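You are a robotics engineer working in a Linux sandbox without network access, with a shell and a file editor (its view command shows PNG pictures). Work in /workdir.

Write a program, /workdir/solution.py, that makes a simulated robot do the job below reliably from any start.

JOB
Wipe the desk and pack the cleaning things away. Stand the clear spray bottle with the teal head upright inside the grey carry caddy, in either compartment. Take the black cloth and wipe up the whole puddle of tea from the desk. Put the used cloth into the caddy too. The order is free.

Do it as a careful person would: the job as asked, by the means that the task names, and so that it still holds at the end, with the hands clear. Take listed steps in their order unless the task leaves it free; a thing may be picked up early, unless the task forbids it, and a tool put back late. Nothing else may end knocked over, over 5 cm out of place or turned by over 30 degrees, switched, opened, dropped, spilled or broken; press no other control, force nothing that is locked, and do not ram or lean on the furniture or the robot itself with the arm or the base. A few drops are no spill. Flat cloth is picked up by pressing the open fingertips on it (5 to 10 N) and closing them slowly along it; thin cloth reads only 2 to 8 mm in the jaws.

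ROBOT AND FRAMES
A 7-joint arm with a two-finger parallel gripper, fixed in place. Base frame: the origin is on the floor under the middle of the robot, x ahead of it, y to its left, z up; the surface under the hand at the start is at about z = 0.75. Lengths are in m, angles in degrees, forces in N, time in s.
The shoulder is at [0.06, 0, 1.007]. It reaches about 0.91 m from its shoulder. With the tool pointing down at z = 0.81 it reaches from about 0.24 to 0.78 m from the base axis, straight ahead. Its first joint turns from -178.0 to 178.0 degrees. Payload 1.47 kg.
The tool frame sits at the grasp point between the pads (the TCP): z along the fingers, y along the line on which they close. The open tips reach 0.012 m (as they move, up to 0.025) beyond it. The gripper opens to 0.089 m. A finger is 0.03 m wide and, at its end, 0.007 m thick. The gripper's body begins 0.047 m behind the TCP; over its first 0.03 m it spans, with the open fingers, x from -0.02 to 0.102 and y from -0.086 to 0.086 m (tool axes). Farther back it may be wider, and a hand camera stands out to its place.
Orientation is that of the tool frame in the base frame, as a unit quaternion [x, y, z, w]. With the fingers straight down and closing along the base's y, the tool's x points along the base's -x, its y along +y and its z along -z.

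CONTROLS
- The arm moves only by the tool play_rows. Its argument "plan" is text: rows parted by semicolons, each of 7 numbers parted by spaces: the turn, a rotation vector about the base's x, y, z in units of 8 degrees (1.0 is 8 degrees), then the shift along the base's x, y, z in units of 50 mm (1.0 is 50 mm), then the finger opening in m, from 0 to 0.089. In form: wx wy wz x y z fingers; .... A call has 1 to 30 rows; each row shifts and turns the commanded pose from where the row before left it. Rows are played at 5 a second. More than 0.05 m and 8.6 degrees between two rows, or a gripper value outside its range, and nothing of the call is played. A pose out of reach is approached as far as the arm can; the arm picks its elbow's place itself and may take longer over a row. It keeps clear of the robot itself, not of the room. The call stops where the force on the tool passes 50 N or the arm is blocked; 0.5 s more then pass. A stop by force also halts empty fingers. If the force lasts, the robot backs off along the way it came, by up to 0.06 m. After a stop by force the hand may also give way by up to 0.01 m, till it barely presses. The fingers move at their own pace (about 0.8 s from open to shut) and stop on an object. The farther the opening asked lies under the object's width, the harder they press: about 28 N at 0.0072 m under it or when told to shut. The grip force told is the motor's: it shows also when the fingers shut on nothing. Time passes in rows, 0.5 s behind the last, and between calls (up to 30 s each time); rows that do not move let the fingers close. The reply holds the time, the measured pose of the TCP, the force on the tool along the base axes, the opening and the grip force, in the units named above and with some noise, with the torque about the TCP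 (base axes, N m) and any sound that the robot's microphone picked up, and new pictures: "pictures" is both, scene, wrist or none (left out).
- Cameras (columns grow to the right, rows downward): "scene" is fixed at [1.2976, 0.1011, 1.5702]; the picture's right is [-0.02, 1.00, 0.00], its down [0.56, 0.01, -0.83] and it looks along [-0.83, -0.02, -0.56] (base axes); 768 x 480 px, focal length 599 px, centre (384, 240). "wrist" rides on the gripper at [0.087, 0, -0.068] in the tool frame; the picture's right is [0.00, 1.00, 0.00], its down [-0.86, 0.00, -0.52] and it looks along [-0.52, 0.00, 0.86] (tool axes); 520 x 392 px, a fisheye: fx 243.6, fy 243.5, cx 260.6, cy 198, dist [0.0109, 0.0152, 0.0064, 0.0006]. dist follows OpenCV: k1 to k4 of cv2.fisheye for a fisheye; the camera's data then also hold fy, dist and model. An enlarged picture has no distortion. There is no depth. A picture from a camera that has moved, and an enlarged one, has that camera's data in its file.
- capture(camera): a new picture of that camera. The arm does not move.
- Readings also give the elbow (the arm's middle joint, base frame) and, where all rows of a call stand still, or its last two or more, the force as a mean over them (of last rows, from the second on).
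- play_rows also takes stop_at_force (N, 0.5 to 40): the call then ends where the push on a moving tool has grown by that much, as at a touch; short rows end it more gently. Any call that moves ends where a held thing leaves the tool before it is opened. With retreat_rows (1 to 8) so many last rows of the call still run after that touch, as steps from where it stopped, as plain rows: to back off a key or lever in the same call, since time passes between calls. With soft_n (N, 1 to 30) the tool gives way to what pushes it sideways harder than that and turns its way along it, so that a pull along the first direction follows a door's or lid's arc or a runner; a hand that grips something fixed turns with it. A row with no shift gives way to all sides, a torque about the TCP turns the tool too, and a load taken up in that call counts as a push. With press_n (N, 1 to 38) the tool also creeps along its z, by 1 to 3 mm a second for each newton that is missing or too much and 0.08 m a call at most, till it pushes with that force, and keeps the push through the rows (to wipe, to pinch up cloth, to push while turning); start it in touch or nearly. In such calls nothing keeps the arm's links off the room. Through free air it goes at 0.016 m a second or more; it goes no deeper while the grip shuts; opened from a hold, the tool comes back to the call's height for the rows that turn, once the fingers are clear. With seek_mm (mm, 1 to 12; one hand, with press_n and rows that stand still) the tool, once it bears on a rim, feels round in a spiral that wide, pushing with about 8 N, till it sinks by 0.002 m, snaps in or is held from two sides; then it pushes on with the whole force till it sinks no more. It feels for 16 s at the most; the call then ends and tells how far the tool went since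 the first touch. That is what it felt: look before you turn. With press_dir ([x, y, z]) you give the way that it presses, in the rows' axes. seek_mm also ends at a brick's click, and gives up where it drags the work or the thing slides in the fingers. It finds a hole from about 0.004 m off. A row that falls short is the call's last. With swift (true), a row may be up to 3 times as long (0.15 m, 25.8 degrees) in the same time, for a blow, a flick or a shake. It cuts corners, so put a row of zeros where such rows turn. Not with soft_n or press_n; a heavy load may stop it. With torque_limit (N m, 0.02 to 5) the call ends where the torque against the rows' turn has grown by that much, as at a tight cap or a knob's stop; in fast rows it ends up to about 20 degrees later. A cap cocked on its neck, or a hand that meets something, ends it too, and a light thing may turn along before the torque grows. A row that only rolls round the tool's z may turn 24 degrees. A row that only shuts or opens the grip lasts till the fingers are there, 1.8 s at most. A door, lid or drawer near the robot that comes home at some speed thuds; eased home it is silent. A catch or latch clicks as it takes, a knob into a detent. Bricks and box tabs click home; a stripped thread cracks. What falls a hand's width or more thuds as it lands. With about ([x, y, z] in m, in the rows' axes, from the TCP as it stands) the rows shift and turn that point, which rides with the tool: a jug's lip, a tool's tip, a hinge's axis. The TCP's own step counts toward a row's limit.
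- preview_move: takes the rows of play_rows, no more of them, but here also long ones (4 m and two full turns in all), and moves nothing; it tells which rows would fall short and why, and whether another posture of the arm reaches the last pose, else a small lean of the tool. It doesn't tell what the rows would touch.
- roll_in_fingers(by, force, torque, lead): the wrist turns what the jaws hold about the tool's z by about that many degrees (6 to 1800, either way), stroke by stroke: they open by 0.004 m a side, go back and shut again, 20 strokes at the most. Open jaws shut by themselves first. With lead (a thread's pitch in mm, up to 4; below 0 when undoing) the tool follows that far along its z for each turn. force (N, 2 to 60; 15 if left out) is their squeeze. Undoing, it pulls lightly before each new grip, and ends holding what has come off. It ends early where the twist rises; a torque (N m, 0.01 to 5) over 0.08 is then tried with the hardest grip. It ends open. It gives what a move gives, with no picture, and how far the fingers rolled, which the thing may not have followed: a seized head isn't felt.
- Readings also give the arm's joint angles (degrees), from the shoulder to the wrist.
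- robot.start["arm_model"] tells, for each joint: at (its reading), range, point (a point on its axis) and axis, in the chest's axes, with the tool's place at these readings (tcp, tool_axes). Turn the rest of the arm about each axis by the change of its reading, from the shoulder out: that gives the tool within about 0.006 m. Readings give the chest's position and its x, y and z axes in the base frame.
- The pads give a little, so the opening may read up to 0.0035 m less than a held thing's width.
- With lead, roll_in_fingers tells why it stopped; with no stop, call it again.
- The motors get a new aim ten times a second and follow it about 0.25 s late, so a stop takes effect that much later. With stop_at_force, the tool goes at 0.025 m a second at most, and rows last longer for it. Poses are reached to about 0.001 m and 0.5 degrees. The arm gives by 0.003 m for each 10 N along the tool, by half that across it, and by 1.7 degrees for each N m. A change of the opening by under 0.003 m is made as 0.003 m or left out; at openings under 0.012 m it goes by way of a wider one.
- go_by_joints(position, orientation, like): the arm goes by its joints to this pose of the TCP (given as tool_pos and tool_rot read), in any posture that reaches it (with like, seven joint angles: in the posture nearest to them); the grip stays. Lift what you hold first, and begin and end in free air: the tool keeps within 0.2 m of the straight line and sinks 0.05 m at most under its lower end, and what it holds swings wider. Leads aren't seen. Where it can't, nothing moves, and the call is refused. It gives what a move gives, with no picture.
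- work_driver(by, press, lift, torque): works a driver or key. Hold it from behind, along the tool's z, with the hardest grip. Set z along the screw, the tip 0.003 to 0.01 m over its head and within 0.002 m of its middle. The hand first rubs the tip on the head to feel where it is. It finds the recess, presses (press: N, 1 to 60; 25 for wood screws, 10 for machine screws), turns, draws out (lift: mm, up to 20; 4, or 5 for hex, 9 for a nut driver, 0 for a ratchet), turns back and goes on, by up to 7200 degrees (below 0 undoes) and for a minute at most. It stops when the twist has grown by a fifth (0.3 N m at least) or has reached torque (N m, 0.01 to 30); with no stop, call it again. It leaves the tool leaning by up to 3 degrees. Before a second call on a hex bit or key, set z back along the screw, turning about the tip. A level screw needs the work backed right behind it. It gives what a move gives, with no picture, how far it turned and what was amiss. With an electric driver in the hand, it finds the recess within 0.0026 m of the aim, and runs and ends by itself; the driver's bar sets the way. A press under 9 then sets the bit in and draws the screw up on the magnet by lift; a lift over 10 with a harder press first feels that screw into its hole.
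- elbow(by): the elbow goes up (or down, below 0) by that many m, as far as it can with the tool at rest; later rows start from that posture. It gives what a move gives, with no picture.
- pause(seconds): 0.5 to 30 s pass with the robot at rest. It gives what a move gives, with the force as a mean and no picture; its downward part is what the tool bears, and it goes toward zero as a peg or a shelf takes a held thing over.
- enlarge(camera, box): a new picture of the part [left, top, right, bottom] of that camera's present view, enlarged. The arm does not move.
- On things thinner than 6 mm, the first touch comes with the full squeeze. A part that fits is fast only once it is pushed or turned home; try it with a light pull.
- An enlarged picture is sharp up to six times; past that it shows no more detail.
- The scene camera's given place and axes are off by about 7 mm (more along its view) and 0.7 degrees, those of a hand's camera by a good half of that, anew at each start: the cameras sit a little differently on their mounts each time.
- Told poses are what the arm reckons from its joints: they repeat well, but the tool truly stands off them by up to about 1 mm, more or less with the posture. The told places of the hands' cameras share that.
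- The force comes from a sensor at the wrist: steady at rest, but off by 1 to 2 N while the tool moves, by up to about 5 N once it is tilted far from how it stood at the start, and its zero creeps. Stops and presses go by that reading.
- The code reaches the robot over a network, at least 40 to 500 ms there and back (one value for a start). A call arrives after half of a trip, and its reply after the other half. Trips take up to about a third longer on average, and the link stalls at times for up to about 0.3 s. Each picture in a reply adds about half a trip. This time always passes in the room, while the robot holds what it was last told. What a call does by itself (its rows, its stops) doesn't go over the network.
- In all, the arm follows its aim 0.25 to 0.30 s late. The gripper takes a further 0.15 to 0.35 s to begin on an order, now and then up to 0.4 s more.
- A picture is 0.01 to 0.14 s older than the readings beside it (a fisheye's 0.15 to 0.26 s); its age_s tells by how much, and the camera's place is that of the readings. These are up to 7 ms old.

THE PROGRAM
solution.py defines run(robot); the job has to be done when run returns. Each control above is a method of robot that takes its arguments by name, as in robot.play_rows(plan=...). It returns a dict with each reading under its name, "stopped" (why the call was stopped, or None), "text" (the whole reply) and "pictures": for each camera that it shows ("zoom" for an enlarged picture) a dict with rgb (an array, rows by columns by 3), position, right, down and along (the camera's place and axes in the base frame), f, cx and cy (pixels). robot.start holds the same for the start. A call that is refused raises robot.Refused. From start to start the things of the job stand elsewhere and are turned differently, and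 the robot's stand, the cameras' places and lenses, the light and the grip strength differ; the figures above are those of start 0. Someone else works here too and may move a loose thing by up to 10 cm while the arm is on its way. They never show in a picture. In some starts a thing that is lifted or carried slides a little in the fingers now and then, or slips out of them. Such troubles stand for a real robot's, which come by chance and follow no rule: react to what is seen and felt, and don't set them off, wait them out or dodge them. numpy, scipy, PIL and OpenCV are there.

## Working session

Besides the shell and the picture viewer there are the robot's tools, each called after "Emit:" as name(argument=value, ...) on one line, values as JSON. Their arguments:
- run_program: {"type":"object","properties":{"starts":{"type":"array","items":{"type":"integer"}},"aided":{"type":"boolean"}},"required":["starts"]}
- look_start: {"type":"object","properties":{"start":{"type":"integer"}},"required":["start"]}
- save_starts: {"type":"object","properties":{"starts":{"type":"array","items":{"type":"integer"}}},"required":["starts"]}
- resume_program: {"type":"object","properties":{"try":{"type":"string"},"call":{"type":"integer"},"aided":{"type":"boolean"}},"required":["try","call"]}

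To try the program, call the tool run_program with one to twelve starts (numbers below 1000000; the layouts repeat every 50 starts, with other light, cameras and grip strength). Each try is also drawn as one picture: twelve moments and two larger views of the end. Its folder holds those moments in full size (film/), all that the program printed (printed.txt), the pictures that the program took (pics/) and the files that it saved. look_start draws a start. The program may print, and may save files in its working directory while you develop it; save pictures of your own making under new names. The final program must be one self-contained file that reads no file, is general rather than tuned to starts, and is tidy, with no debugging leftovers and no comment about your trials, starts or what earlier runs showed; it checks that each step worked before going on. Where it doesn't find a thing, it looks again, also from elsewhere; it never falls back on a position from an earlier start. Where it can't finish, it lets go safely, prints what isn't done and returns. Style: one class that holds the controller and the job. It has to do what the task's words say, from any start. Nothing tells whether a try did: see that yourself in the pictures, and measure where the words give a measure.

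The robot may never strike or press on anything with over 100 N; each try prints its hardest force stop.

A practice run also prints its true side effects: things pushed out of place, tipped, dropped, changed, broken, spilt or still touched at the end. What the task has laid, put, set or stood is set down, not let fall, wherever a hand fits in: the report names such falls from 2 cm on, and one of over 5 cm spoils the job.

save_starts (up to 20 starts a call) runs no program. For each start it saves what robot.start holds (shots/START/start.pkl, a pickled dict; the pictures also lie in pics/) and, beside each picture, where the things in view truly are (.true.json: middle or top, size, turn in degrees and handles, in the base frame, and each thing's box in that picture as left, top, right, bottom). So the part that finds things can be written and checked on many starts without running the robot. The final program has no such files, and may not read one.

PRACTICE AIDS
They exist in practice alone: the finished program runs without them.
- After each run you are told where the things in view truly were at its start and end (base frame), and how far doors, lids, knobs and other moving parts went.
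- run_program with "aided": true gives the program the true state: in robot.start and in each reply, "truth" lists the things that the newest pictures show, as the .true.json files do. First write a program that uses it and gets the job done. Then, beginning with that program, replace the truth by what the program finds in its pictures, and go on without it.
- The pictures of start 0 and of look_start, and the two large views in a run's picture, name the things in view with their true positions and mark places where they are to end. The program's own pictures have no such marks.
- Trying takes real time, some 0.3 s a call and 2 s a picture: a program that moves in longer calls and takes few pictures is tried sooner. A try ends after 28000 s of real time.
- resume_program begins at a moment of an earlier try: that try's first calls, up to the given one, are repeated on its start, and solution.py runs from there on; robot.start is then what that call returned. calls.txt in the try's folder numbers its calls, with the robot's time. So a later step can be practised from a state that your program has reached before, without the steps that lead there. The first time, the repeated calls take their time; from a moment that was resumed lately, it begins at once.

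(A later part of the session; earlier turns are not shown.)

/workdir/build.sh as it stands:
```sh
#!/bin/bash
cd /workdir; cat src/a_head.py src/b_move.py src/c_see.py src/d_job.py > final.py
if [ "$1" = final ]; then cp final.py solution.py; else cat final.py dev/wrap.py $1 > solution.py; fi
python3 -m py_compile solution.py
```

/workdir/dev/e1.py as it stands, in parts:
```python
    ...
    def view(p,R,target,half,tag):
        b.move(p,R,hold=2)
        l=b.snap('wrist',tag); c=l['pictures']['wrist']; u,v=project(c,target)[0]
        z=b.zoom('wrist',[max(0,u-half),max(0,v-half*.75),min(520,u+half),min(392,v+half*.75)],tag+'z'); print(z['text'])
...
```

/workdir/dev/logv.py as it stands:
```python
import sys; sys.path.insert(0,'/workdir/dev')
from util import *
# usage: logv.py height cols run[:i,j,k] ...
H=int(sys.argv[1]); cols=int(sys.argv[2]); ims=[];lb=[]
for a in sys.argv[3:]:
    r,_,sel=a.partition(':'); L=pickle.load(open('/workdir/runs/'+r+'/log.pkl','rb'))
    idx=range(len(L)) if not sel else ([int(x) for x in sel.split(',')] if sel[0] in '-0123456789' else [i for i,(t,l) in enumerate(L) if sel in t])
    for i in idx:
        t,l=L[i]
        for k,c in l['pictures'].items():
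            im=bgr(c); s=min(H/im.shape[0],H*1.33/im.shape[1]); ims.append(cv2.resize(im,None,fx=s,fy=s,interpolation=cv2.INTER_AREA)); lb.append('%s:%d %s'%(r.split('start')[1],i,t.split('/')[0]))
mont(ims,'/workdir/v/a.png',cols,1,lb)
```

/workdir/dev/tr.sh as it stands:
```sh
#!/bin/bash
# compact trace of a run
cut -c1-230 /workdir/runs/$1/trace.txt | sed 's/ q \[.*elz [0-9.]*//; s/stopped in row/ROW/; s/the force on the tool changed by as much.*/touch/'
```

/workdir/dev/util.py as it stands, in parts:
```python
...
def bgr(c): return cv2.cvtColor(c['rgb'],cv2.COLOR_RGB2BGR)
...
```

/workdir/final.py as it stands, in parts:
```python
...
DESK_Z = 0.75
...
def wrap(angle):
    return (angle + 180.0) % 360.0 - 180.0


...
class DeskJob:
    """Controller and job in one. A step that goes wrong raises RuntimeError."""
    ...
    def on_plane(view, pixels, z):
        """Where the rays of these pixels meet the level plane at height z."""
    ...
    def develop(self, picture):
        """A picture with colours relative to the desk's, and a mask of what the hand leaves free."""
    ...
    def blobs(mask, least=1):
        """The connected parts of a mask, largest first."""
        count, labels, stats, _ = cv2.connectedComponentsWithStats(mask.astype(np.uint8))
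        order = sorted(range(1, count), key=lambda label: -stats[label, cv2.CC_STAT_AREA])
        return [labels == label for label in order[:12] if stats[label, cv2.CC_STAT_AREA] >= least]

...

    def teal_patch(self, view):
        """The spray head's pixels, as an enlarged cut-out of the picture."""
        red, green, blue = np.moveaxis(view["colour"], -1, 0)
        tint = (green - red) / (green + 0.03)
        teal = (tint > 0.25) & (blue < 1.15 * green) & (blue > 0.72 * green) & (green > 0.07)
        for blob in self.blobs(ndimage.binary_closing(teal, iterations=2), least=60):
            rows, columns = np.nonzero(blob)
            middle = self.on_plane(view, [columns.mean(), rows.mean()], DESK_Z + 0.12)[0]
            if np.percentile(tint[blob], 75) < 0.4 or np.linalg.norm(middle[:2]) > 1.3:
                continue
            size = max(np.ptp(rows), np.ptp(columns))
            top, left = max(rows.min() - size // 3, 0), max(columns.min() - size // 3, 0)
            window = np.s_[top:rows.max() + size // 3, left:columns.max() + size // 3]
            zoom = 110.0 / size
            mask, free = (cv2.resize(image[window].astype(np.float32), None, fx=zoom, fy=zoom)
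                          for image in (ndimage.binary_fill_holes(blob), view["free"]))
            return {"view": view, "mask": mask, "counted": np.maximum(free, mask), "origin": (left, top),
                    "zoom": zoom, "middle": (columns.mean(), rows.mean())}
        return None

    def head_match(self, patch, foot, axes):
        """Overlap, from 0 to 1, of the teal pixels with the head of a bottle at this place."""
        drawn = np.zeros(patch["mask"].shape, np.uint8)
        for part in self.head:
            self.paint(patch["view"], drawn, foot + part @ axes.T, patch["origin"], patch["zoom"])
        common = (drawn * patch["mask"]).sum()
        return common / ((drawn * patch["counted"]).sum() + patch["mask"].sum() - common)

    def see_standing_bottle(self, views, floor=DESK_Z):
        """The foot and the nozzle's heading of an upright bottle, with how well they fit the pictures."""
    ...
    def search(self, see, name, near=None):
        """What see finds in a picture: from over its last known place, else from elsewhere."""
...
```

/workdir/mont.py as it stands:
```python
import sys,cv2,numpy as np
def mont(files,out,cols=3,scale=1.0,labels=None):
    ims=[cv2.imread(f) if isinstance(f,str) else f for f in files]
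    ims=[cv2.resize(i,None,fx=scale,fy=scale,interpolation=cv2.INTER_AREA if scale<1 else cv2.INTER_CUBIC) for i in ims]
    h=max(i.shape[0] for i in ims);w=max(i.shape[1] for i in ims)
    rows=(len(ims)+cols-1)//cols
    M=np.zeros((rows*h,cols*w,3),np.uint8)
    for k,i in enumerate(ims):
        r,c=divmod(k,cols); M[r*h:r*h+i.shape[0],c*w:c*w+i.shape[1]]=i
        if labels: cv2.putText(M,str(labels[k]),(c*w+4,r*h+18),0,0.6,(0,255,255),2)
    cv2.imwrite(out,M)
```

View /workdir/v/a.png

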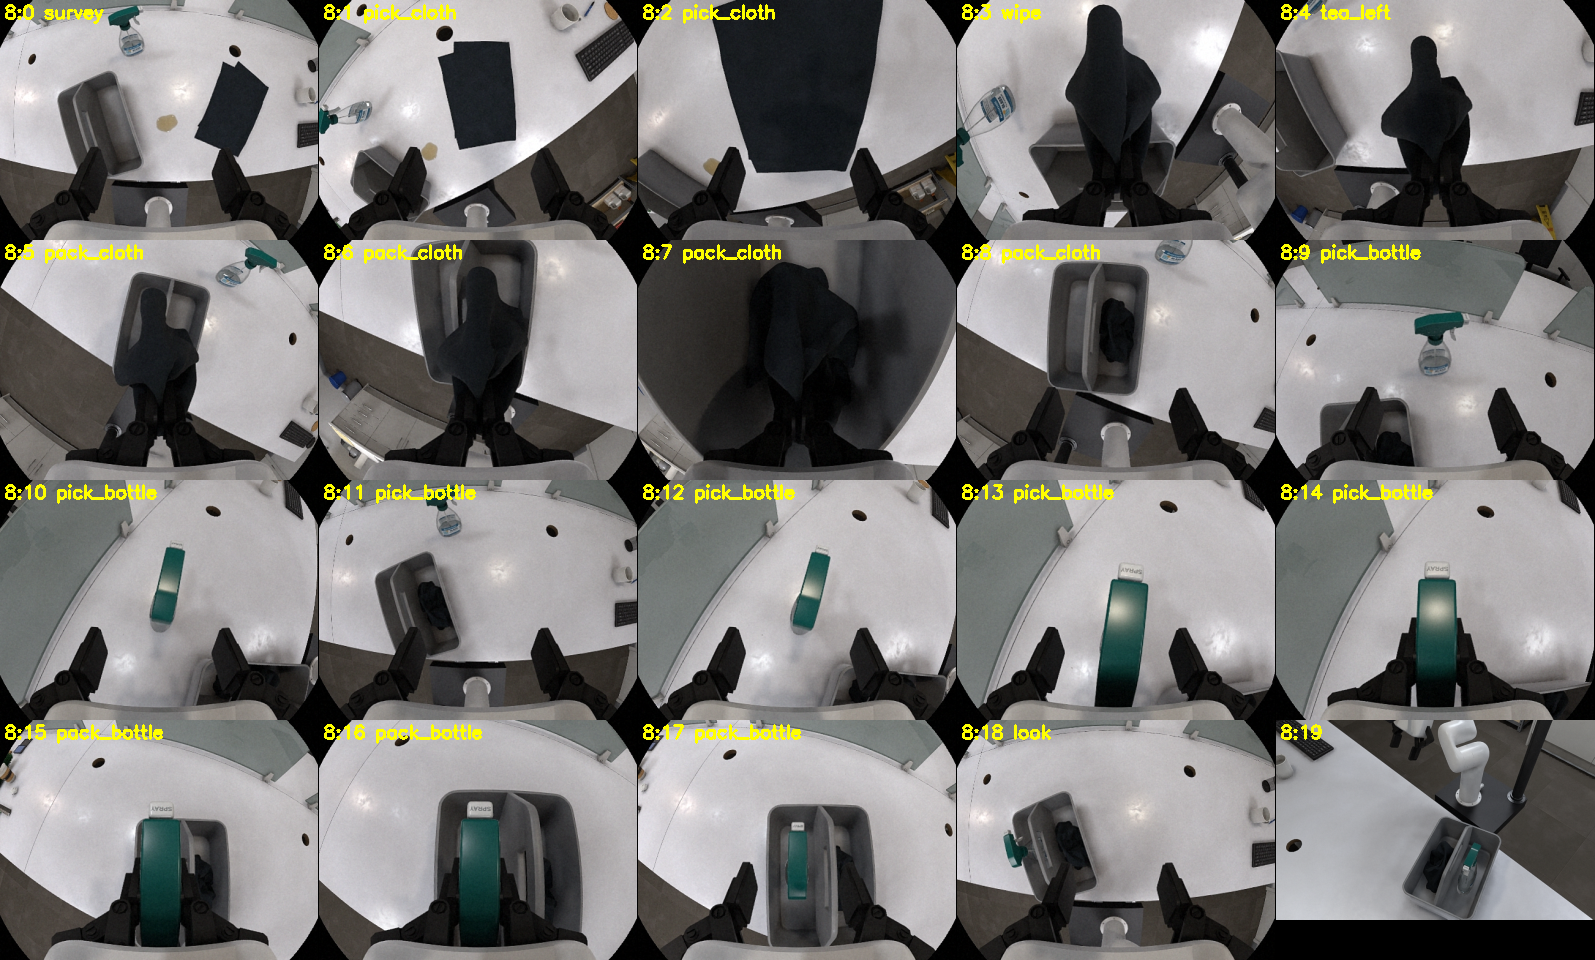

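```bash
cd /workdir; python3 - <<'E'
s=open('src/c_see.py').read()
a=s.index('    def teal_patch('); b=s.index('    def head_match(')
s=s[:a]+'''    def teal_patch(self, view):
        """The spray head's pixels as an enlarged cut-out; glare on the head counts neither way."""
        red, green, blue = np.moveaxis(view["colour"], -1, 0)
        tint = (green - red) / (green + 0.03)
        teal = ndimage.binary_opening((tint > 0.27) & (blue < 1.15 * green) & (blue > 0.72 * green) & (green > 0.07))
        for group in self.blobs(cv2.dilate(teal.astype(np.uint8), np.ones((25, 25)))):
            parts = self.blobs(group & teal, least=15)
            blob = np.any([part for part in parts if part.sum() > 0.08 * parts[0].sum()], axis=0)
            if blob.sum() < 60 or np.percentile(tint[blob], 75) < 0.4:
                continue
            rows, columns = np.nonzero(blob)
            if np.linalg.norm(self.on_plane(view, [columns.mean(), rows.mean()], DESK_Z + 0.12)[0, :2]) > 1.3:
                continue
            hull = np.zeros(blob.shape, np.uint8)
            cv2.fillConvexPoly(hull, cv2.convexHull(np.column_stack([columns, rows]).astype(np.int32)), 1)
            glare = (hull > 0) & ndimage.binary_fill_holes(blob | (green - red > 0.03))
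            size = max(np.ptp(rows), np.ptp(columns))
            top, left = max(rows.min() - size // 3, 0), max(columns.min() - size // 3, 0)
            window = np.s_[top:rows.max() + size // 3, left:columns.max() + size // 3]
            zoom = 110.0 / size
            mask, counted = (cv2.resize(image[window].astype(np.float32), None, fx=zoom, fy=zoom)
                             for image in (blob, blob | ((view["free"] > 0) & ~glare)))
            return {"view": view, "mask": mask, "counted": counted, "origin": (left, top), "zoom": zoom,
                    "middle": (columns.mean(), rows.mean())}
        return None

'''+s[b:]
open('src/c_see.py','w').write(s)
E
./build.sh; cat > dev/off.py <<'E'
import sys,time; sys.path.insert(0,'/workdir/dev')
from util import *
import importlib.util, types
spec=importlib.util.spec_from_file_location('final','/workdir/final.py'); F=importlib.util.module_from_spec(spec); spec.loader.exec_module(F)
START=pickle.load(open('/workdir/shots/0/start.pkl','rb'))
def job(now=None):
    j=F.DeskJob(types.SimpleNamespace(start=START)); j.heading=0.0
    if now is not None: j.now=now
    return j
def pics(run,sel=''):
    for i,(t,l) in enumerate(pickle.load(open('/workdir/runs/'+run+'/log.pkl','rb'))):
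        if sel in t:
            j=job(l); cam=list(l['pictures'])[0]
            yield i,t,j,j.develop(l['pictures'][cam]),{x['name']:x for x in l.get('truth',[])},cam
E
cat > /tmp/t.py <<'E'
import sys; sys.path.insert(0,'/workdir/dev')
from off import *
for i,t,j,v,T,cam in pics('008_start8'):
    b=j.see_standing_bottle([v])
    if b and 'spray bottle' in T: print(i,t,((b['foot']-T['spray bottle']['centre'])[:2]*1e3).round(),round(F.wrap(b['heading']-T['spray bottle']['yaw'])),round(b['fit'],2))
E
python3 /tmp/t.py
```

```text
0 survey/look [15.  2.] 1 0.95
1 pick_cloth/search/look [16.  8.] -5 0.93
3 wipe/look [12.  1.] 11 0.97
5 pack_cloth/find_caddy/search/look [10. -2.] 1 0.95
9 pick_bottle/look [9. 4.] 1 0.96
10 pick_bottle/look [ 3. -3.] -1 0.95
11 pick_bottle/search/look [17.  3.] 0 0.95
12 pick_bottle/look [ 3. -2.] -1 0.94
13 pick_bottle/look [  5. -15.] 180 0.98
14 pick_bottle/look [ 7. -8.] 1 0.77
15 pack_bottle/look [-31.   1.] -158 0.22
16 pack_bottle/look [19.  6.] -180 0.97
17 pack_bottle/look [3. 4.] -1 0.97
18 look [ 9. 11.] 3 0.93
19  [ 3. -8.] -1 0.92
```

Emit:
run_program(starts=[0,1,2,3,4,5,6,7,9,10,11,12], aided=true)

```text
start 0: the program ran to its end; ended at 137 s after 57 calls; force stops 0; side effects: none; picture: runs/009_start0/film.png
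truly, at the start (base frame, m): spray bottle middle [0.764, 0.119, 0.85], turned -71.0 degrees; cleaning caddy middle [0.606, 0.389, 0.855], turned -12.0 degrees; cloth middle [0.521, -0.335, 0.752], its own corners [[0.391, -0.14, 0.751], [0.44, -0.154, 0.751], [0.745, -0.36, 0.751], [0.731, -0.278, 0.751]], 54% lying open
truly, at the end (base frame, m): spray bottle middle [0.764, 0.119, 0.85], turned -71.0 degrees; cleaning caddy middle [0.606, 0.389, 0.855], turned -12.0 degrees; cloth middle [0.59, 0.453, 0.788], its own corners [[0.557, 0.504, 0.755], [0.567, 0.474, 0.757], [0.579, 0.505, 0.755], [0.592, 0.504, 0.77]], 11% lying open; spray nozzle middle [0.783, 0.063, 0.995], turned to 0.0 degrees (shut 0.0, open 90.0); spray head middle [0.766, 0.114, 0.884], turned -71.0 degrees; spray trigger middle [0.776, 0.085, 0.96], turned to -0.0 degrees (shut 0.0, open 19.0)
truly, parts that move: spray nozzle turns from 0 (shut) to 90 (open) degrees: 0 at the start, 0 to 0 on the way, 0 at the end; spray trigger turns from 0 (shut) to 19 (open) degrees: -0 at the start, -0 to -0 on the way, -0 at the end
EXC RuntimeError("the bottle's place stays uncertain")

start 1: the program ran to its end; ended at 146 s after 64 calls; force stops 0; side effects: none; picture: runs/009_start1/film.png
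truly, at the start (base frame, m): spray bottle middle [0.814, 0.069, 0.85], turned -71.0 degrees; cleaning caddy middle [0.484, 0.316, 0.855], turned -116.0 degrees; cloth middle [0.571, -0.386, 0.752], its own corners [[0.441, -0.19, 0.751], [0.49, -0.204, 0.751], [0.795, -0.411, 0.751], [0.781, -0.328, 0.751]], 54% lying open
truly, at the end (base frame, m): spray bottle middle [0.529, 0.29, 0.854], turned 63.0 degrees; cleaning caddy middle [0.484, 0.316, 0.855], turned -116.0 degrees; cloth middle [0.417, 0.331, 0.788], its own corners [[0.373, 0.3, 0.756], [0.361, 0.3, 0.757], [0.414, 0.356, 0.755], [0.4, 0.317, 0.756]], 11% lying open; spray head middle [0.531, 0.295, 0.888], turned 63.0 degrees; spray nozzle middle [0.556, 0.343, 0.999], turned to 0.0 degrees (shut 0.0, open 90.0)
truly, parts that move: spray nozzle turns from 0 (shut) to 90 (open) degrees: 0 at the start, 0 to 0 on the way, 0 at the end; spray trigger turns from 0 (shut) to 19 (open) degrees: -0 at the start, -0 to -0 on the way, -0 at the end

start 2: the program ran to its end; ended at 44 s after 15 calls; force stops 0; side effects: cloth is still touched; cloth was laid on the spill, not wiped over it; picture: runs/009_start2/film.png
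truly, at the start (base frame, m): spray bottle middle [0.814, 0.019, 0.85], turned -71.0 degrees; cleaning caddy middle [0.442, 0.336, 0.855], turned 30.0 degrees; cloth middle [0.571, -0.435, 0.752], its own corners [[0.441, -0.24, 0.751], [0.49, -0.254, 0.751], [0.795, -0.46, 0.751], [0.781, -0.378, 0.751]], 54% lying open
truly, at the end (base frame, m): spray bottle middle [0.814, 0.019, 0.85], turned -71.0 degrees; cleaning caddy middle [0.442, 0.336, 0.855], turned 30.0 degrees; cloth middle [0.579, -0.425, 0.932], its own corners [[0.583, -0.362, 0.821], [0.597, -0.395, 0.862], [0.595, -0.441, 0.831], [0.622, -0.374, 0.858]], 11% lying open
EXC RuntimeError('the arm fell short of a pose')

start 3: the program ran to its end; ended at 31 s after 14 calls; force stops 0; side effects: cloth was laid on the spill, not wiped over it; picture: runs/009_start3/film.png
truly, at the start (base frame, m): spray bottle middle [0.764, 0.069, 0.85], turned -71.0 degrees; cleaning caddy middle [0.397, 0.314, 0.855], turned -146.0 degrees; cloth middle [0.521, -0.386, 0.752], its own corners [[0.391, -0.19, 0.751], [0.44, -0.204, 0.751], [0.745, -0.411, 0.751], [0.731, -0.328, 0.751]], 54% lying open
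truly, at the end (base frame, m): spray bottle middle [0.764, 0.069, 0.85], turned -71.0 degrees; cleaning caddy middle [0.397, 0.314, 0.855], turned -146.0 degrees; cloth middle [0.524, -0.387, 0.752], its own corners [[0.391, -0.192, 0.751], [0.442, -0.204, 0.751], [0.748, -0.412, 0.751], [0.733, -0.329, 0.751]], 54% lying open
truly, parts that move: spray nozzle turns from 0 (shut) to 90 (open) degrees: 0 at the start, 0 to 0 on the way, 0 at the end
EXC RuntimeError('the pinch missed the cloth')

start 4: the program ran to its end; ended at 158 s after 62 calls; force stops 0; side effects: none; picture: runs/009_start4/film.png
truly, at the start (base frame, m): spray bottle middle [0.764, 0.119, 0.85], turned -71.0 degrees; cleaning caddy middle [0.425, 0.456, 0.855], turned 148.0 degrees; cloth middle [0.521, -0.335, 0.752], its own corners [[0.391, -0.14, 0.751], [0.44, -0.154, 0.751], [0.745, -0.36, 0.751], [0.731, -0.278, 0.751]], 54% lying open
truly, at the end (base frame, m): spray bottle middle [0.457, 0.499, 0.854], turned -19.0 degrees; cleaning caddy middle [0.425, 0.456, 0.855], turned 148.0 degrees; cloth middle [0.385, 0.409, 0.786], its own corners [[0.383, 0.475, 0.755], [0.369, 0.439, 0.755], [0.454, 0.429, 0.755], [0.412, 0.423, 0.756]], 12% lying open
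truly, parts that move: spray nozzle turns from 0 (shut) to 90 (open) degrees: 0 at the start, 0 to 0 on the way, 0 at the end; spray trigger turns from 0 (shut) to 19 (open) degrees: -0 at the start, -0 to -0 on the way, -0 at the end

start 5: the program ran to its end; ended at 140 s after 59 calls; force stops 0; side effects: none; picture: runs/009_start5/film.png
truly, at the start (base frame, m): spray bottle middle [0.764, 0.069, 0.85], turned -71.0 degrees; cleaning caddy middle [0.405, 0.413, 0.855], turned -7.0 degrees; cloth middle [0.521, -0.386, 0.752], its own corners [[0.391, -0.19, 0.751], [0.44, -0.204, 0.751], [0.745, -0.411, 0.751], [0.731, -0.328, 0.751]], 54% lying open
truly, at the end (base frame, m): spray bottle middle [0.413, 0.463, 0.854], turned -7.0 degrees; cleaning caddy middle [0.405, 0.413, 0.855], turned -7.0 degrees; cloth middle [0.391, 0.354, 0.787], its own corners [[0.321, 0.415, 0.758], [0.365, 0.38, 0.755], [0.434, 0.401, 0.766], [0.405, 0.398, 0.755]], 11% lying open
truly, parts that move: spray nozzle turns from 0 (shut) to 90 (open) degrees: 0 at the start, 0 to 0 on the way, 0 at the end; spray trigger turns from 0 (shut) to 19 (open) degrees: -0 at the start, -0 to -0 on the way, -0 at the end

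start 6: the program ran to its end; ended at 154 s after 62 calls; force stops 0; side effects: none; picture: runs/009_start6/film.png
truly, at the start (base frame, m): spray bottle middle [0.814, 0.119, 0.85], turned -71.0 degrees; cleaning caddy middle [0.565, 0.481, 0.855], turned 64.0 degrees; cloth middle [0.571, -0.336, 0.752], its own corners [[0.441, -0.14, 0.751], [0.49, -0.154, 0.751], [0.795, -0.361, 0.751], [0.781, -0.278, 0.751]], 54% lying open
truly, at the end (base frame, m): spray bottle middle [0.621, 0.468, 0.854], turned 65.0 degrees; cleaning caddy middle [0.565, 0.481, 0.855], turned 64.0 degrees; cloth middle [0.512, 0.509, 0.787], its own corners [[0.476, 0.533, 0.755], [0.498, 0.522, 0.758], [0.482, 0.564, 0.755], [0.471, 0.527, 0.756]], 11% lying open
truly, parts that move: spray nozzle turns from 0 (shut) to 90 (open) degrees: 0 at the start, 0 to 0 on the way, 0 at the end; spray trigger turns from 0 (shut) to 19 (open) degrees: -0 at the start, -0 to -0 on the way, -0 at the end

start 7: the program ran to its end; ended at 142 s after 62 calls; force stops 0; side effects: none; picture: runs/009_start7/film.png
truly, at the start (base frame, m): spray bottle middle [0.814, 0.119, 0.85], turned -71.0 degrees; cleaning caddy middle [0.487, 0.473, 0.855], turned 117.0 degrees; cloth middle [0.571, -0.335, 0.752], its own corners [[0.441, -0.14, 0.751], [0.49, -0.154, 0.751], [0.795, -0.36, 0.751], [0.781, -0.278, 0.751]], 54% lying open
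truly, at the end (base frame, m): spray bottle middle [0.529, 0.497, 0.854], turned 104.0 degrees; cleaning caddy middle [0.487, 0.473, 0.855], turned 117.0 degrees; cloth middle [0.444, 0.442, 0.791], its own corners [[0.463, 0.364, 0.757], [0.425, 0.41, 0.755], [0.422, 0.399, 0.755], [0.415, 0.438, 0.755]], 8% lying open
truly, parts that move: spray trigger turns from 0 (shut) to 19 (open) degrees: -0 at the start, -0 to -0 on the way, -0 at the end; spray nozzle turns from 0 (shut) to 90 (open) degrees: 0 at the start, 0 to 0 on the way, 0 at the end

start 9: the program ran to its end; ended at 147 s after 61 calls; force stops 0; side effects: none; picture: runs/009_start9/film.png
truly, at the start (base frame, m): spray bottle middle [0.764, 0.019, 0.85], turned -71.0 degrees; cleaning caddy middle [0.357, 0.325, 0.855], turned -83.0 degrees; cloth middle [0.521, -0.435, 0.752], its own corners [[0.391, -0.24, 0.751], [0.44, -0.254, 0.751], [0.745, -0.46, 0.751], [0.731, -0.378, 0.751]], 54% lying open
truly, at the end (base frame, m): spray bottle middle [0.764, 0.019, 0.85], turned -71.0 degrees; cleaning caddy middle [0.357, 0.325, 0.855], turned -83.0 degrees; cloth middle [0.294, 0.305, 0.786], its own corners [[0.254, 0.279, 0.755], [0.262, 0.276, 0.759], [0.318, 0.301, 0.755], [0.287, 0.302, 0.755]], 12% lying open; spray nozzle middle [0.783, -0.037, 0.995], turned to 0.0 degrees (shut 0.0, open 90.0); spray head middle [0.766, 0.014, 0.884], turned -71.0 degrees
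truly, parts that move: spray nozzle turns from 0 (shut) to 90 (open) degrees: 0 at the start, 0 to 0 on the way, 0 at the end; spray trigger turns from 0 (shut) to 19 (open) degrees: -0 at the start, -0 to -0 on the way, -0 at the end
EXC RuntimeError('the arm fell short of a pose')

start 10: the program ran to its end; ended at 141 s after 63 calls; force stops 0; side effects: none; picture: runs/009_start10/film.png
truly, at the start (base frame, m): spray bottle middle [0.814, 0.069, 0.85], turned -71.0 degrees; cleaning caddy middle [0.441, 0.412, 0.855], turned -108.0 degrees; cloth middle [0.571, -0.386, 0.752], its own corners [[0.441, -0.19, 0.751], [0.49, -0.204, 0.751], [0.795, -0.411, 0.751], [0.781, -0.328, 0.751]], 54% lying open
truly, at the end (base frame, m): spray bottle middle [0.499, 0.41, 0.854], turned 72.0 degrees; cleaning caddy middle [0.441, 0.412, 0.855], turned -108.0 degrees; cloth middle [0.383, 0.43, 0.789], its own corners [[0.393, 0.445, 0.755], [0.387, 0.412, 0.758], [0.358, 0.468, 0.755], [0.35, 0.464, 0.755]], 9% lying open
truly, parts that move: spray nozzle turns from 0 (shut) to 90 (open) degrees: 0 at the start, 0 to 0 on the way, 0 at the end; spray trigger turns from 0 (shut) to 19 (open) degrees: -0 at the start, -0 to -0 on the way, -0 at the end

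start 11: the program ran to its end; ended at 31 s after 14 calls; force stops 0; side effects: cloth was laid on the spill, not wiped over it; picture: runs/009_start11/film.png
truly, at the start (base frame, m): spray bottle middle [0.764, 0.069, 0.85], turned -71.0 degrees; cleaning caddy middle [0.392, 0.395, 0.855], turned 74.0 degrees; cloth middle [0.521, -0.385, 0.752], its own corners [[0.391, -0.19, 0.751], [0.44, -0.204, 0.751], [0.745, -0.41, 0.751], [0.731, -0.328, 0.751]], 54% lying open
truly, at the end (base frame, m): spray bottle middle [0.764, 0.069, 0.85], turned -71.0 degrees; cleaning caddy middle [0.392, 0.395, 0.855], turned 74.0 degrees; cloth middle [0.524, -0.387, 0.752], its own corners [[0.391, -0.192, 0.751], [0.442, -0.205, 0.751], [0.749, -0.413, 0.751], [0.734, -0.33, 0.751]], 54% lying open
truly, parts that move: spray nozzle turns from 0 (shut) to 90 (open) degrees: 0 at the start, 0 to 0 on the way, 0 at the end
EXC RuntimeError('the pinch missed the cloth')

start 12: the program ran to its end; ended at 122 s after 47 calls; force stops 0; side effects: none; picture: runs/009_start12/film.png
truly, at the start (base frame, m): spray bottle middle [0.764, 0.119, 0.85], turned -71.0 degrees; cleaning caddy middle [0.4, 0.304, 0.855], turned -117.0 degrees; cloth middle [0.521, -0.336, 0.752], its own corners [[0.391, -0.14, 0.751], [0.44, -0.154, 0.751], [0.745, -0.361, 0.751], [0.731, -0.278, 0.751]], 54% lying open
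truly, at the end (base frame, m): spray bottle middle [0.764, 0.119, 0.85], turned -71.0 degrees; cleaning caddy middle [0.4, 0.304, 0.855], turned -117.0 degrees; cloth middle [0.343, 0.32, 0.789], its own corners [[0.282, 0.299, 0.755], [0.29, 0.317, 0.762], [0.321, 0.356, 0.755], [0.329, 0.329, 0.755]], 10% lying open; spray nozzle middle [0.783, 0.063, 0.995], turned to 0.0 degrees (shut 0.0, open 90.0); spray trigger middle [0.776, 0.085, 0.96], turned to -0.0 degrees (shut 0.0, open 19.0); spray head middle [0.766, 0.114, 0.884], turned -71.0 degrees
truly, parts that move: spray nozzle turns from 0 (shut) to 90 (open) degrees: 0 at the start, 0 to 0 on the way, 0 at the end; spray trigger turns from 0 (shut) to 19 (open) degrees: -0 at the start, -0 to -0 on the way, -0 at the end
EXC RuntimeError("the bottle's place stays uncertain")
```

```bash
cd /workdir; for s in 0 12; do echo == $s; dev/tr.sh 009_start$s | grep see_standing; done; echo == 2; grep -v '^ ' runs/009_start2/trace.txt | tail -9 | head -7| cut -c1-200; echo == 9;  grep -v '^ ' runs/009_start9/trace.txt | tail -7 |head -5| cut -c1-200; for s in 3 11; do echo == $s; dev/tr.sh 009_start$s | grep -v '^ ' | tail -8 | head -6; done; grep -h "pick_cloth/set_grip {" runs/009*/trace.txt | cut -c1-120; python3 dev/logv.py 300 4 009_start0:10,12 009_start12:10,12
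```

```text
== 0
    see_standing_bottle [0.756, 0.118, 0.75] -77 fit 0.84
    see_standing_bottle [0.759, 0.119, 0.75] -73 fit 0.89
    see_standing_bottle [0.766, 0.11, 0.75] 111 fit 0.85
    see_standing_bottle [0.761, 0.119, 0.75] -73 fit 0.82
    see_standing_bottle [0.766, 0.109, 0.75] 110 fit 0.86
    see_standing_bottle [0.761, 0.118, 0.75] -73 fit 0.89
== 12
    see_standing_bottle [0.768, 0.121, 0.75] -72 fit 0.89
    see_standing_bottle [0.771, 0.121, 0.75] -71 fit 0.93
    see_standing_bottle [0.77, 0.105, 0.75] 110 fit 0.89
    see_standing_bottle [0.765, 0.127, 0.75] -73 fit 0.76
    see_standing_bottle [0.77, 0.105, 0.75] 111 fit 0.89
    see_standing_bottle [0.765, 0.127, 0.75] -73 fit 0.76
== 2
19.5 pick_cloth/move  0.577 -0.431 0.801 -27 0 -0 F [0.0, 0.1, -0.1] o 0.0888 0.2 q [-20, 56, -34, 68, 30, 64, -27] elz 1.13  
22.1 pick_cloth/feel {'stop_at_force': 4.0} 0.578 -0.431 0.764 -27 0 0 F [-0.1, 0.2, 1.0] o 0.0888 0.2 q [-20, 59, -32, 68, 31, 61, -28] elz 1.12 stopped in row 3: the force on the tool changed by as 
23.8 pick_cloth {'press_n': 7.0} 0.579 -0.432 0.764 -27 0 0 F [-1.2, 0.8, 6.2] o 0.0891 0.0 q [-21, 60, -32, 67, 31, 61, -28] elz 1.12  
38.0 pick_cloth/set_grip {'press_n': 7.0} 0.579 -0.432 0.777 -27 1 0 F [0.7, 0.2, 6.7] o 0.0051 4.9 q [-21, 58, -32, 68, 31, 62, -28] elz 1.12  
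42.2 pick_cloth/move  0.575 -0.430 1.015 -27 -0 0 F [0.1, 0.2, -0.8] o 0.0032 20.6 q [-35, 59, -25, 21, 21, 103, -17] elz 1.12  
43.2 pick_cloth/move  0.574 -0.429 1.019 -27 -0 -0 F [-0.1, -0.2, -1.1] o 0.0032 21.0 q [-35, 56, -21, 25, 18, 101, -17] elz 1.13  
Traceback (most recent call last):
== 9
136.1 pick_bottle/search/travel/move  0.420 -0.000 1.252 0 32 0 F [0.3, -0.3, 0.4] o 0.0884 0.0 q [-19, -41, 10, 116, 12, 73, -10] elz 1.26  
139.7 pick_bottle/travel/move  0.739 0.082 1.058 -68 45 -0 F [1.0, -0.1, 0.4] o 0.0884 0.1 q [-131, -54, 118, 55, 3, 77, 74] elz 1.16  
144.9 pick_bottle/travel/move  0.739 -0.008 1.061 80 45 0 F [0.0, -0.5, -0.1] o 0.0884 0.1 q [-176, -62, 104, 40, 108, 116, -98] elz 1.13  
146.9 pick_bottle/travel/move  0.739 -0.009 1.059 80 45 0 F [0.3, -0.2, 0.2] o 0.0884 0.1 q [-175, -66, 93, 40, 120, 120, -97] elz 1.12  
Traceback (most recent call last):
== 3
18.9 pick_cloth/move  0.522 -0.383 0.801 -27 -0 -0 F [-0.1, 0.1, -0.1] o 0.0887 0.0  
21.6 pick_cloth/feel {'stop_at_force': 4.0} 0.524 -0.383 0.765 -27 0 -0 F [0.1, 0.0, 0.9] o 0.0887 0.2 ROW 3: touch
23.3 pick_cloth {'press_n': 7.0} 0.524 -0.384 0.765 -27 0 -0 F [-0.8, 1.0, 7.2] o 0.0893 0.2  
26.7 pick_cloth/set_grip {'press_n': 7.0} 0.525 -0.385 0.774 -27 0 -0 F [-0.2, 0.0, 0.2] o 0.0621 0.5 ROW 7: the held thing left the tool; the commanded pose is now the measure
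30.6 pick_cloth/move  0.523 -0.384 1.040 -27 0 0 F [-0.2, -0.1, -0.1] o 0.0 20.7  
Traceback (most recent call last):
== 11
19.7 pick_cloth/move  0.525 -0.380 0.800 -28 -0 0 F [-0.1, 0.1, -0.1] o 0.0889 0.1  
22.4 pick_cloth/feel {'stop_at_force': 4.0} 0.527 -0.381 0.764 -27 0 -0 F [-0.3, 0.1, 1.2] o 0.0889 0.2 ROW 3: touch
24.1 pick_cloth {'press_n': 7.0} 0.527 -0.381 0.764 -27 0 -0 F [-0.7, 0.6, 6.1] o 0.0889 0.4  
26.2 pick_cloth/set_grip {'press_n': 7.0} 0.529 -0.382 0.768 -27 1 -0 F [0.1, 0.2, 0.9] o 0.0775 0.3 ROW 3: the held thing left the tool; the commanded pose is now the measured o
30.1 pick_cloth/move  0.526 -0.380 1.040 -27 0 -0 F [0.1, 0.1, -0.1] o 0.0 22.5  
Traceback (most recent call last):
33.0 pick_cloth/set_grip {'press_n': 7.0} 0.519 -0.326 0.777 -28 0 -0 F [0.0, 1.2, 6.5] o 0.0079 14.5 q [-37, 32, 2, 106
34.7 pick_cloth/set_grip {'press_n': 7.0} 0.581 -0.381 0.778 -27 1 -0 F [0.9, -0.2, 7.0] o 0.0081 13.3 q [111, -60, -130
31.9 pick_cloth/set_grip {'press_n': 7.0} 0.578 -0.380 0.777 -28 0 -0 F [0.6, 0.4, 6.9] o 0.0049 5.2 q [107, -63, -123, 
26.2 pick_cloth/set_grip {'press_n': 7.0} 0.529 -0.382 0.768 -27 1 -0 F [0.1, 0.2, 0.9] o 0.0775 0.3 q [-40, 40, 1, 95, 
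32.7 pick_cloth/set_grip {'press_n': 7.0} 0.531 -0.333 0.777 -28 0 -0 F [-0.3, 0.3, 6.2] o 0.0047 7.6 q [-5, 40, -35, 10
38.0 pick_cloth/set_grip {'press_n': 7.0} 0.579 -0.432 0.777 -27 1 0 F [0.7, 0.2, 6.7] o 0.0051 4.9 q [-21, 58, -32, 68,
26.7 pick_cloth/set_grip {'press_n': 7.0} 0.525 -0.385 0.774 -27 0 -0 F [-0.2, 0.0, 0.2] o 0.0621 0.5 q [-21, 42, -23, 9
36.4 pick_cloth/set_grip {'press_n': 7.0} 0.530 -0.337 0.777 -27 0 -0 F [-0.3, 0.0, 7.6] o 0.0072 8.9 q [-5, 41, -35, 10
27.7 pick_cloth/set_grip {'press_n': 7.0} 0.528 -0.394 0.777 -27 0 -0 F [-0.1, 0.3, 6.9] o 0.0084 17.1 q [-17, 44, -28, 
33.6 pick_cloth/set_grip {'press_n': 7.0} 0.579 -0.336 0.777 -27 0 0 F [-0.5, -0.1, 6.8] o 0.0072 10.2 q [-13, 45, -25, 
30.9 pick_cloth/set_grip {'press_n': 7.0} 0.578 -0.336 0.777 -27 0 -0 F [0.5, -0.3, 5.7] o 0.0076 11.3 q [-2, 50, -41, 8
32.8 pick_cloth/set_grip {'press_n': 7.0} 0.524 -0.439 0.777 -28 0 -0 F [0.3, 0.1, 7.0] o 0.0076 12.9 q [-32, 47, -16, 8
```

View /workdir/v/a.png

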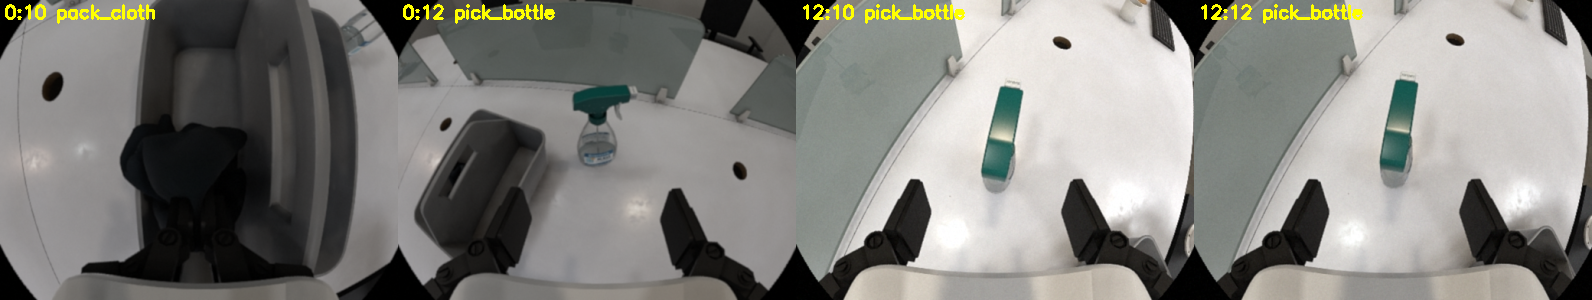

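```bash
cd /workdir; cat > dev/stat.py <<'E'
import sys,re,glob,numpy as np
for r in sorted(glob.glob('/workdir/runs/%s*/trace.txt'%sys.argv[1]),key=lambda s:int(re.findall(r'start(\d+)',s)[0])):
    L=open(r).read().splitlines(); Q=[];E=[];rel='';ce=[];C=None
    for i,l in enumerate(L):
        m=re.search(r' q (\[.*\]) elz ([\d.]+)',l)
        if m: Q.append(eval(m[1])); E.append(float(m[2]))
        if 'pack_cloth/feel' in l: rel=l.split('}')[1].split('F')[0]+('TOUCH' if 'stopped' in l else '')
        m=re.search(r'TRUTH cleaning caddy (\[.*\]) (\S+)',l)
        if m: C=np.r_[eval(m[1])[:2],float(m[2])]
        m=re.search(r'track_caddy \S+ (\[.*\])',l)
        if m and C is not None:
            c=np.array(eval(m[1])); a=np.radians(C[2]); ce.append(round((c-C)[:2]@[-np.sin(a),np.cos(a)]*1e3))
        elif 'track_caddy None' in l: ce.append(None)
    Q=np.abs(Q); print(r.split('/')[-2],'maxq',Q.max(0)[[0,2,4,6]],'elz',min(E),rel,'lat err',ce)
E
python3 dev/stat.py 009; python3 - <<'E'
import sys; sys.path.insert(0,'/workdir/dev')
from util import *
ims=[];lb=[]
for s in (0,1,4,5,6,7,9,10,12):
    L=pickle.load(open(f'/workdir/runs/009_start{s}/log.pkl','rb'))
    k=[i for i,(t,l) in enumerate(L) if t.startswith('pack_cloth')]
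    for i in k[-2:]: ims.append(bgr(L[i][1]['pictures']['wrist'])[:330,60:460]); lb.append(s)
mont(ims,'/workdir/v/a.png',6,0.75,lb)
E
```

```text
009_start0 maxq [176  92 134  91] elz 1.02  0.565 0.464 0.940 -12 30 -0  lat err [0, -803, 74, None, -3, -1, -4, 4]
009_start1 maxq [120 131  51  93] elz 1.12  0.421 0.340 0.850 64 -0 -10  lat err [-4, -5, -1, -1, -1, -55, 3, -5]
009_start2 maxq [35 45 31 28] elz 1.12  lat err [5]
009_start3 maxq [22 29 20 25] elz 1.19  lat err [-3]
009_start4 maxq [132 121  32  90] elz 1.12  0.393 0.401 0.850 -32 0 10  lat err [-5, 798, None, -4, -2, -6, -6, 3]
009_start5 maxq [146 152  56  97] elz 1.1  0.392 0.347 0.851 -8 0 10  lat err [3, 5, 3, -1, 2, None, -7]
009_start6 maxq [143 162  65  73] elz 1.13  0.507 0.510 0.849 63 15 -10  lat err [-3, -53, 1, -1, -1, -11, -3]
009_start7 maxq [62 62 44 82] elz 1.16  0.432 0.442 0.850 118 0 -10  lat err [-10, 598, None, -9, -4, -7, None, 7]
009_start9 maxq [176 118 120  98] elz 1.12  0.297 0.302 0.849 97 -0 -10  lat err [0, -3, 2, -1, None, 3, 4, 4, None]
009_start10 maxq [118 124  59  82] elz 1.11  0.377 0.428 0.850 72 -0 -10  lat err [-1, -6, 1, 2, 1, 3, -1]
009_start11 maxq [42 32 14 12] elz 1.2  lat err [1]
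009_start12 maxq [175 131  90  96] elz 1.1  0.343 0.333 0.850 63 -0 -10  lat err [-1, -2, 0, 1, 1, None]
```

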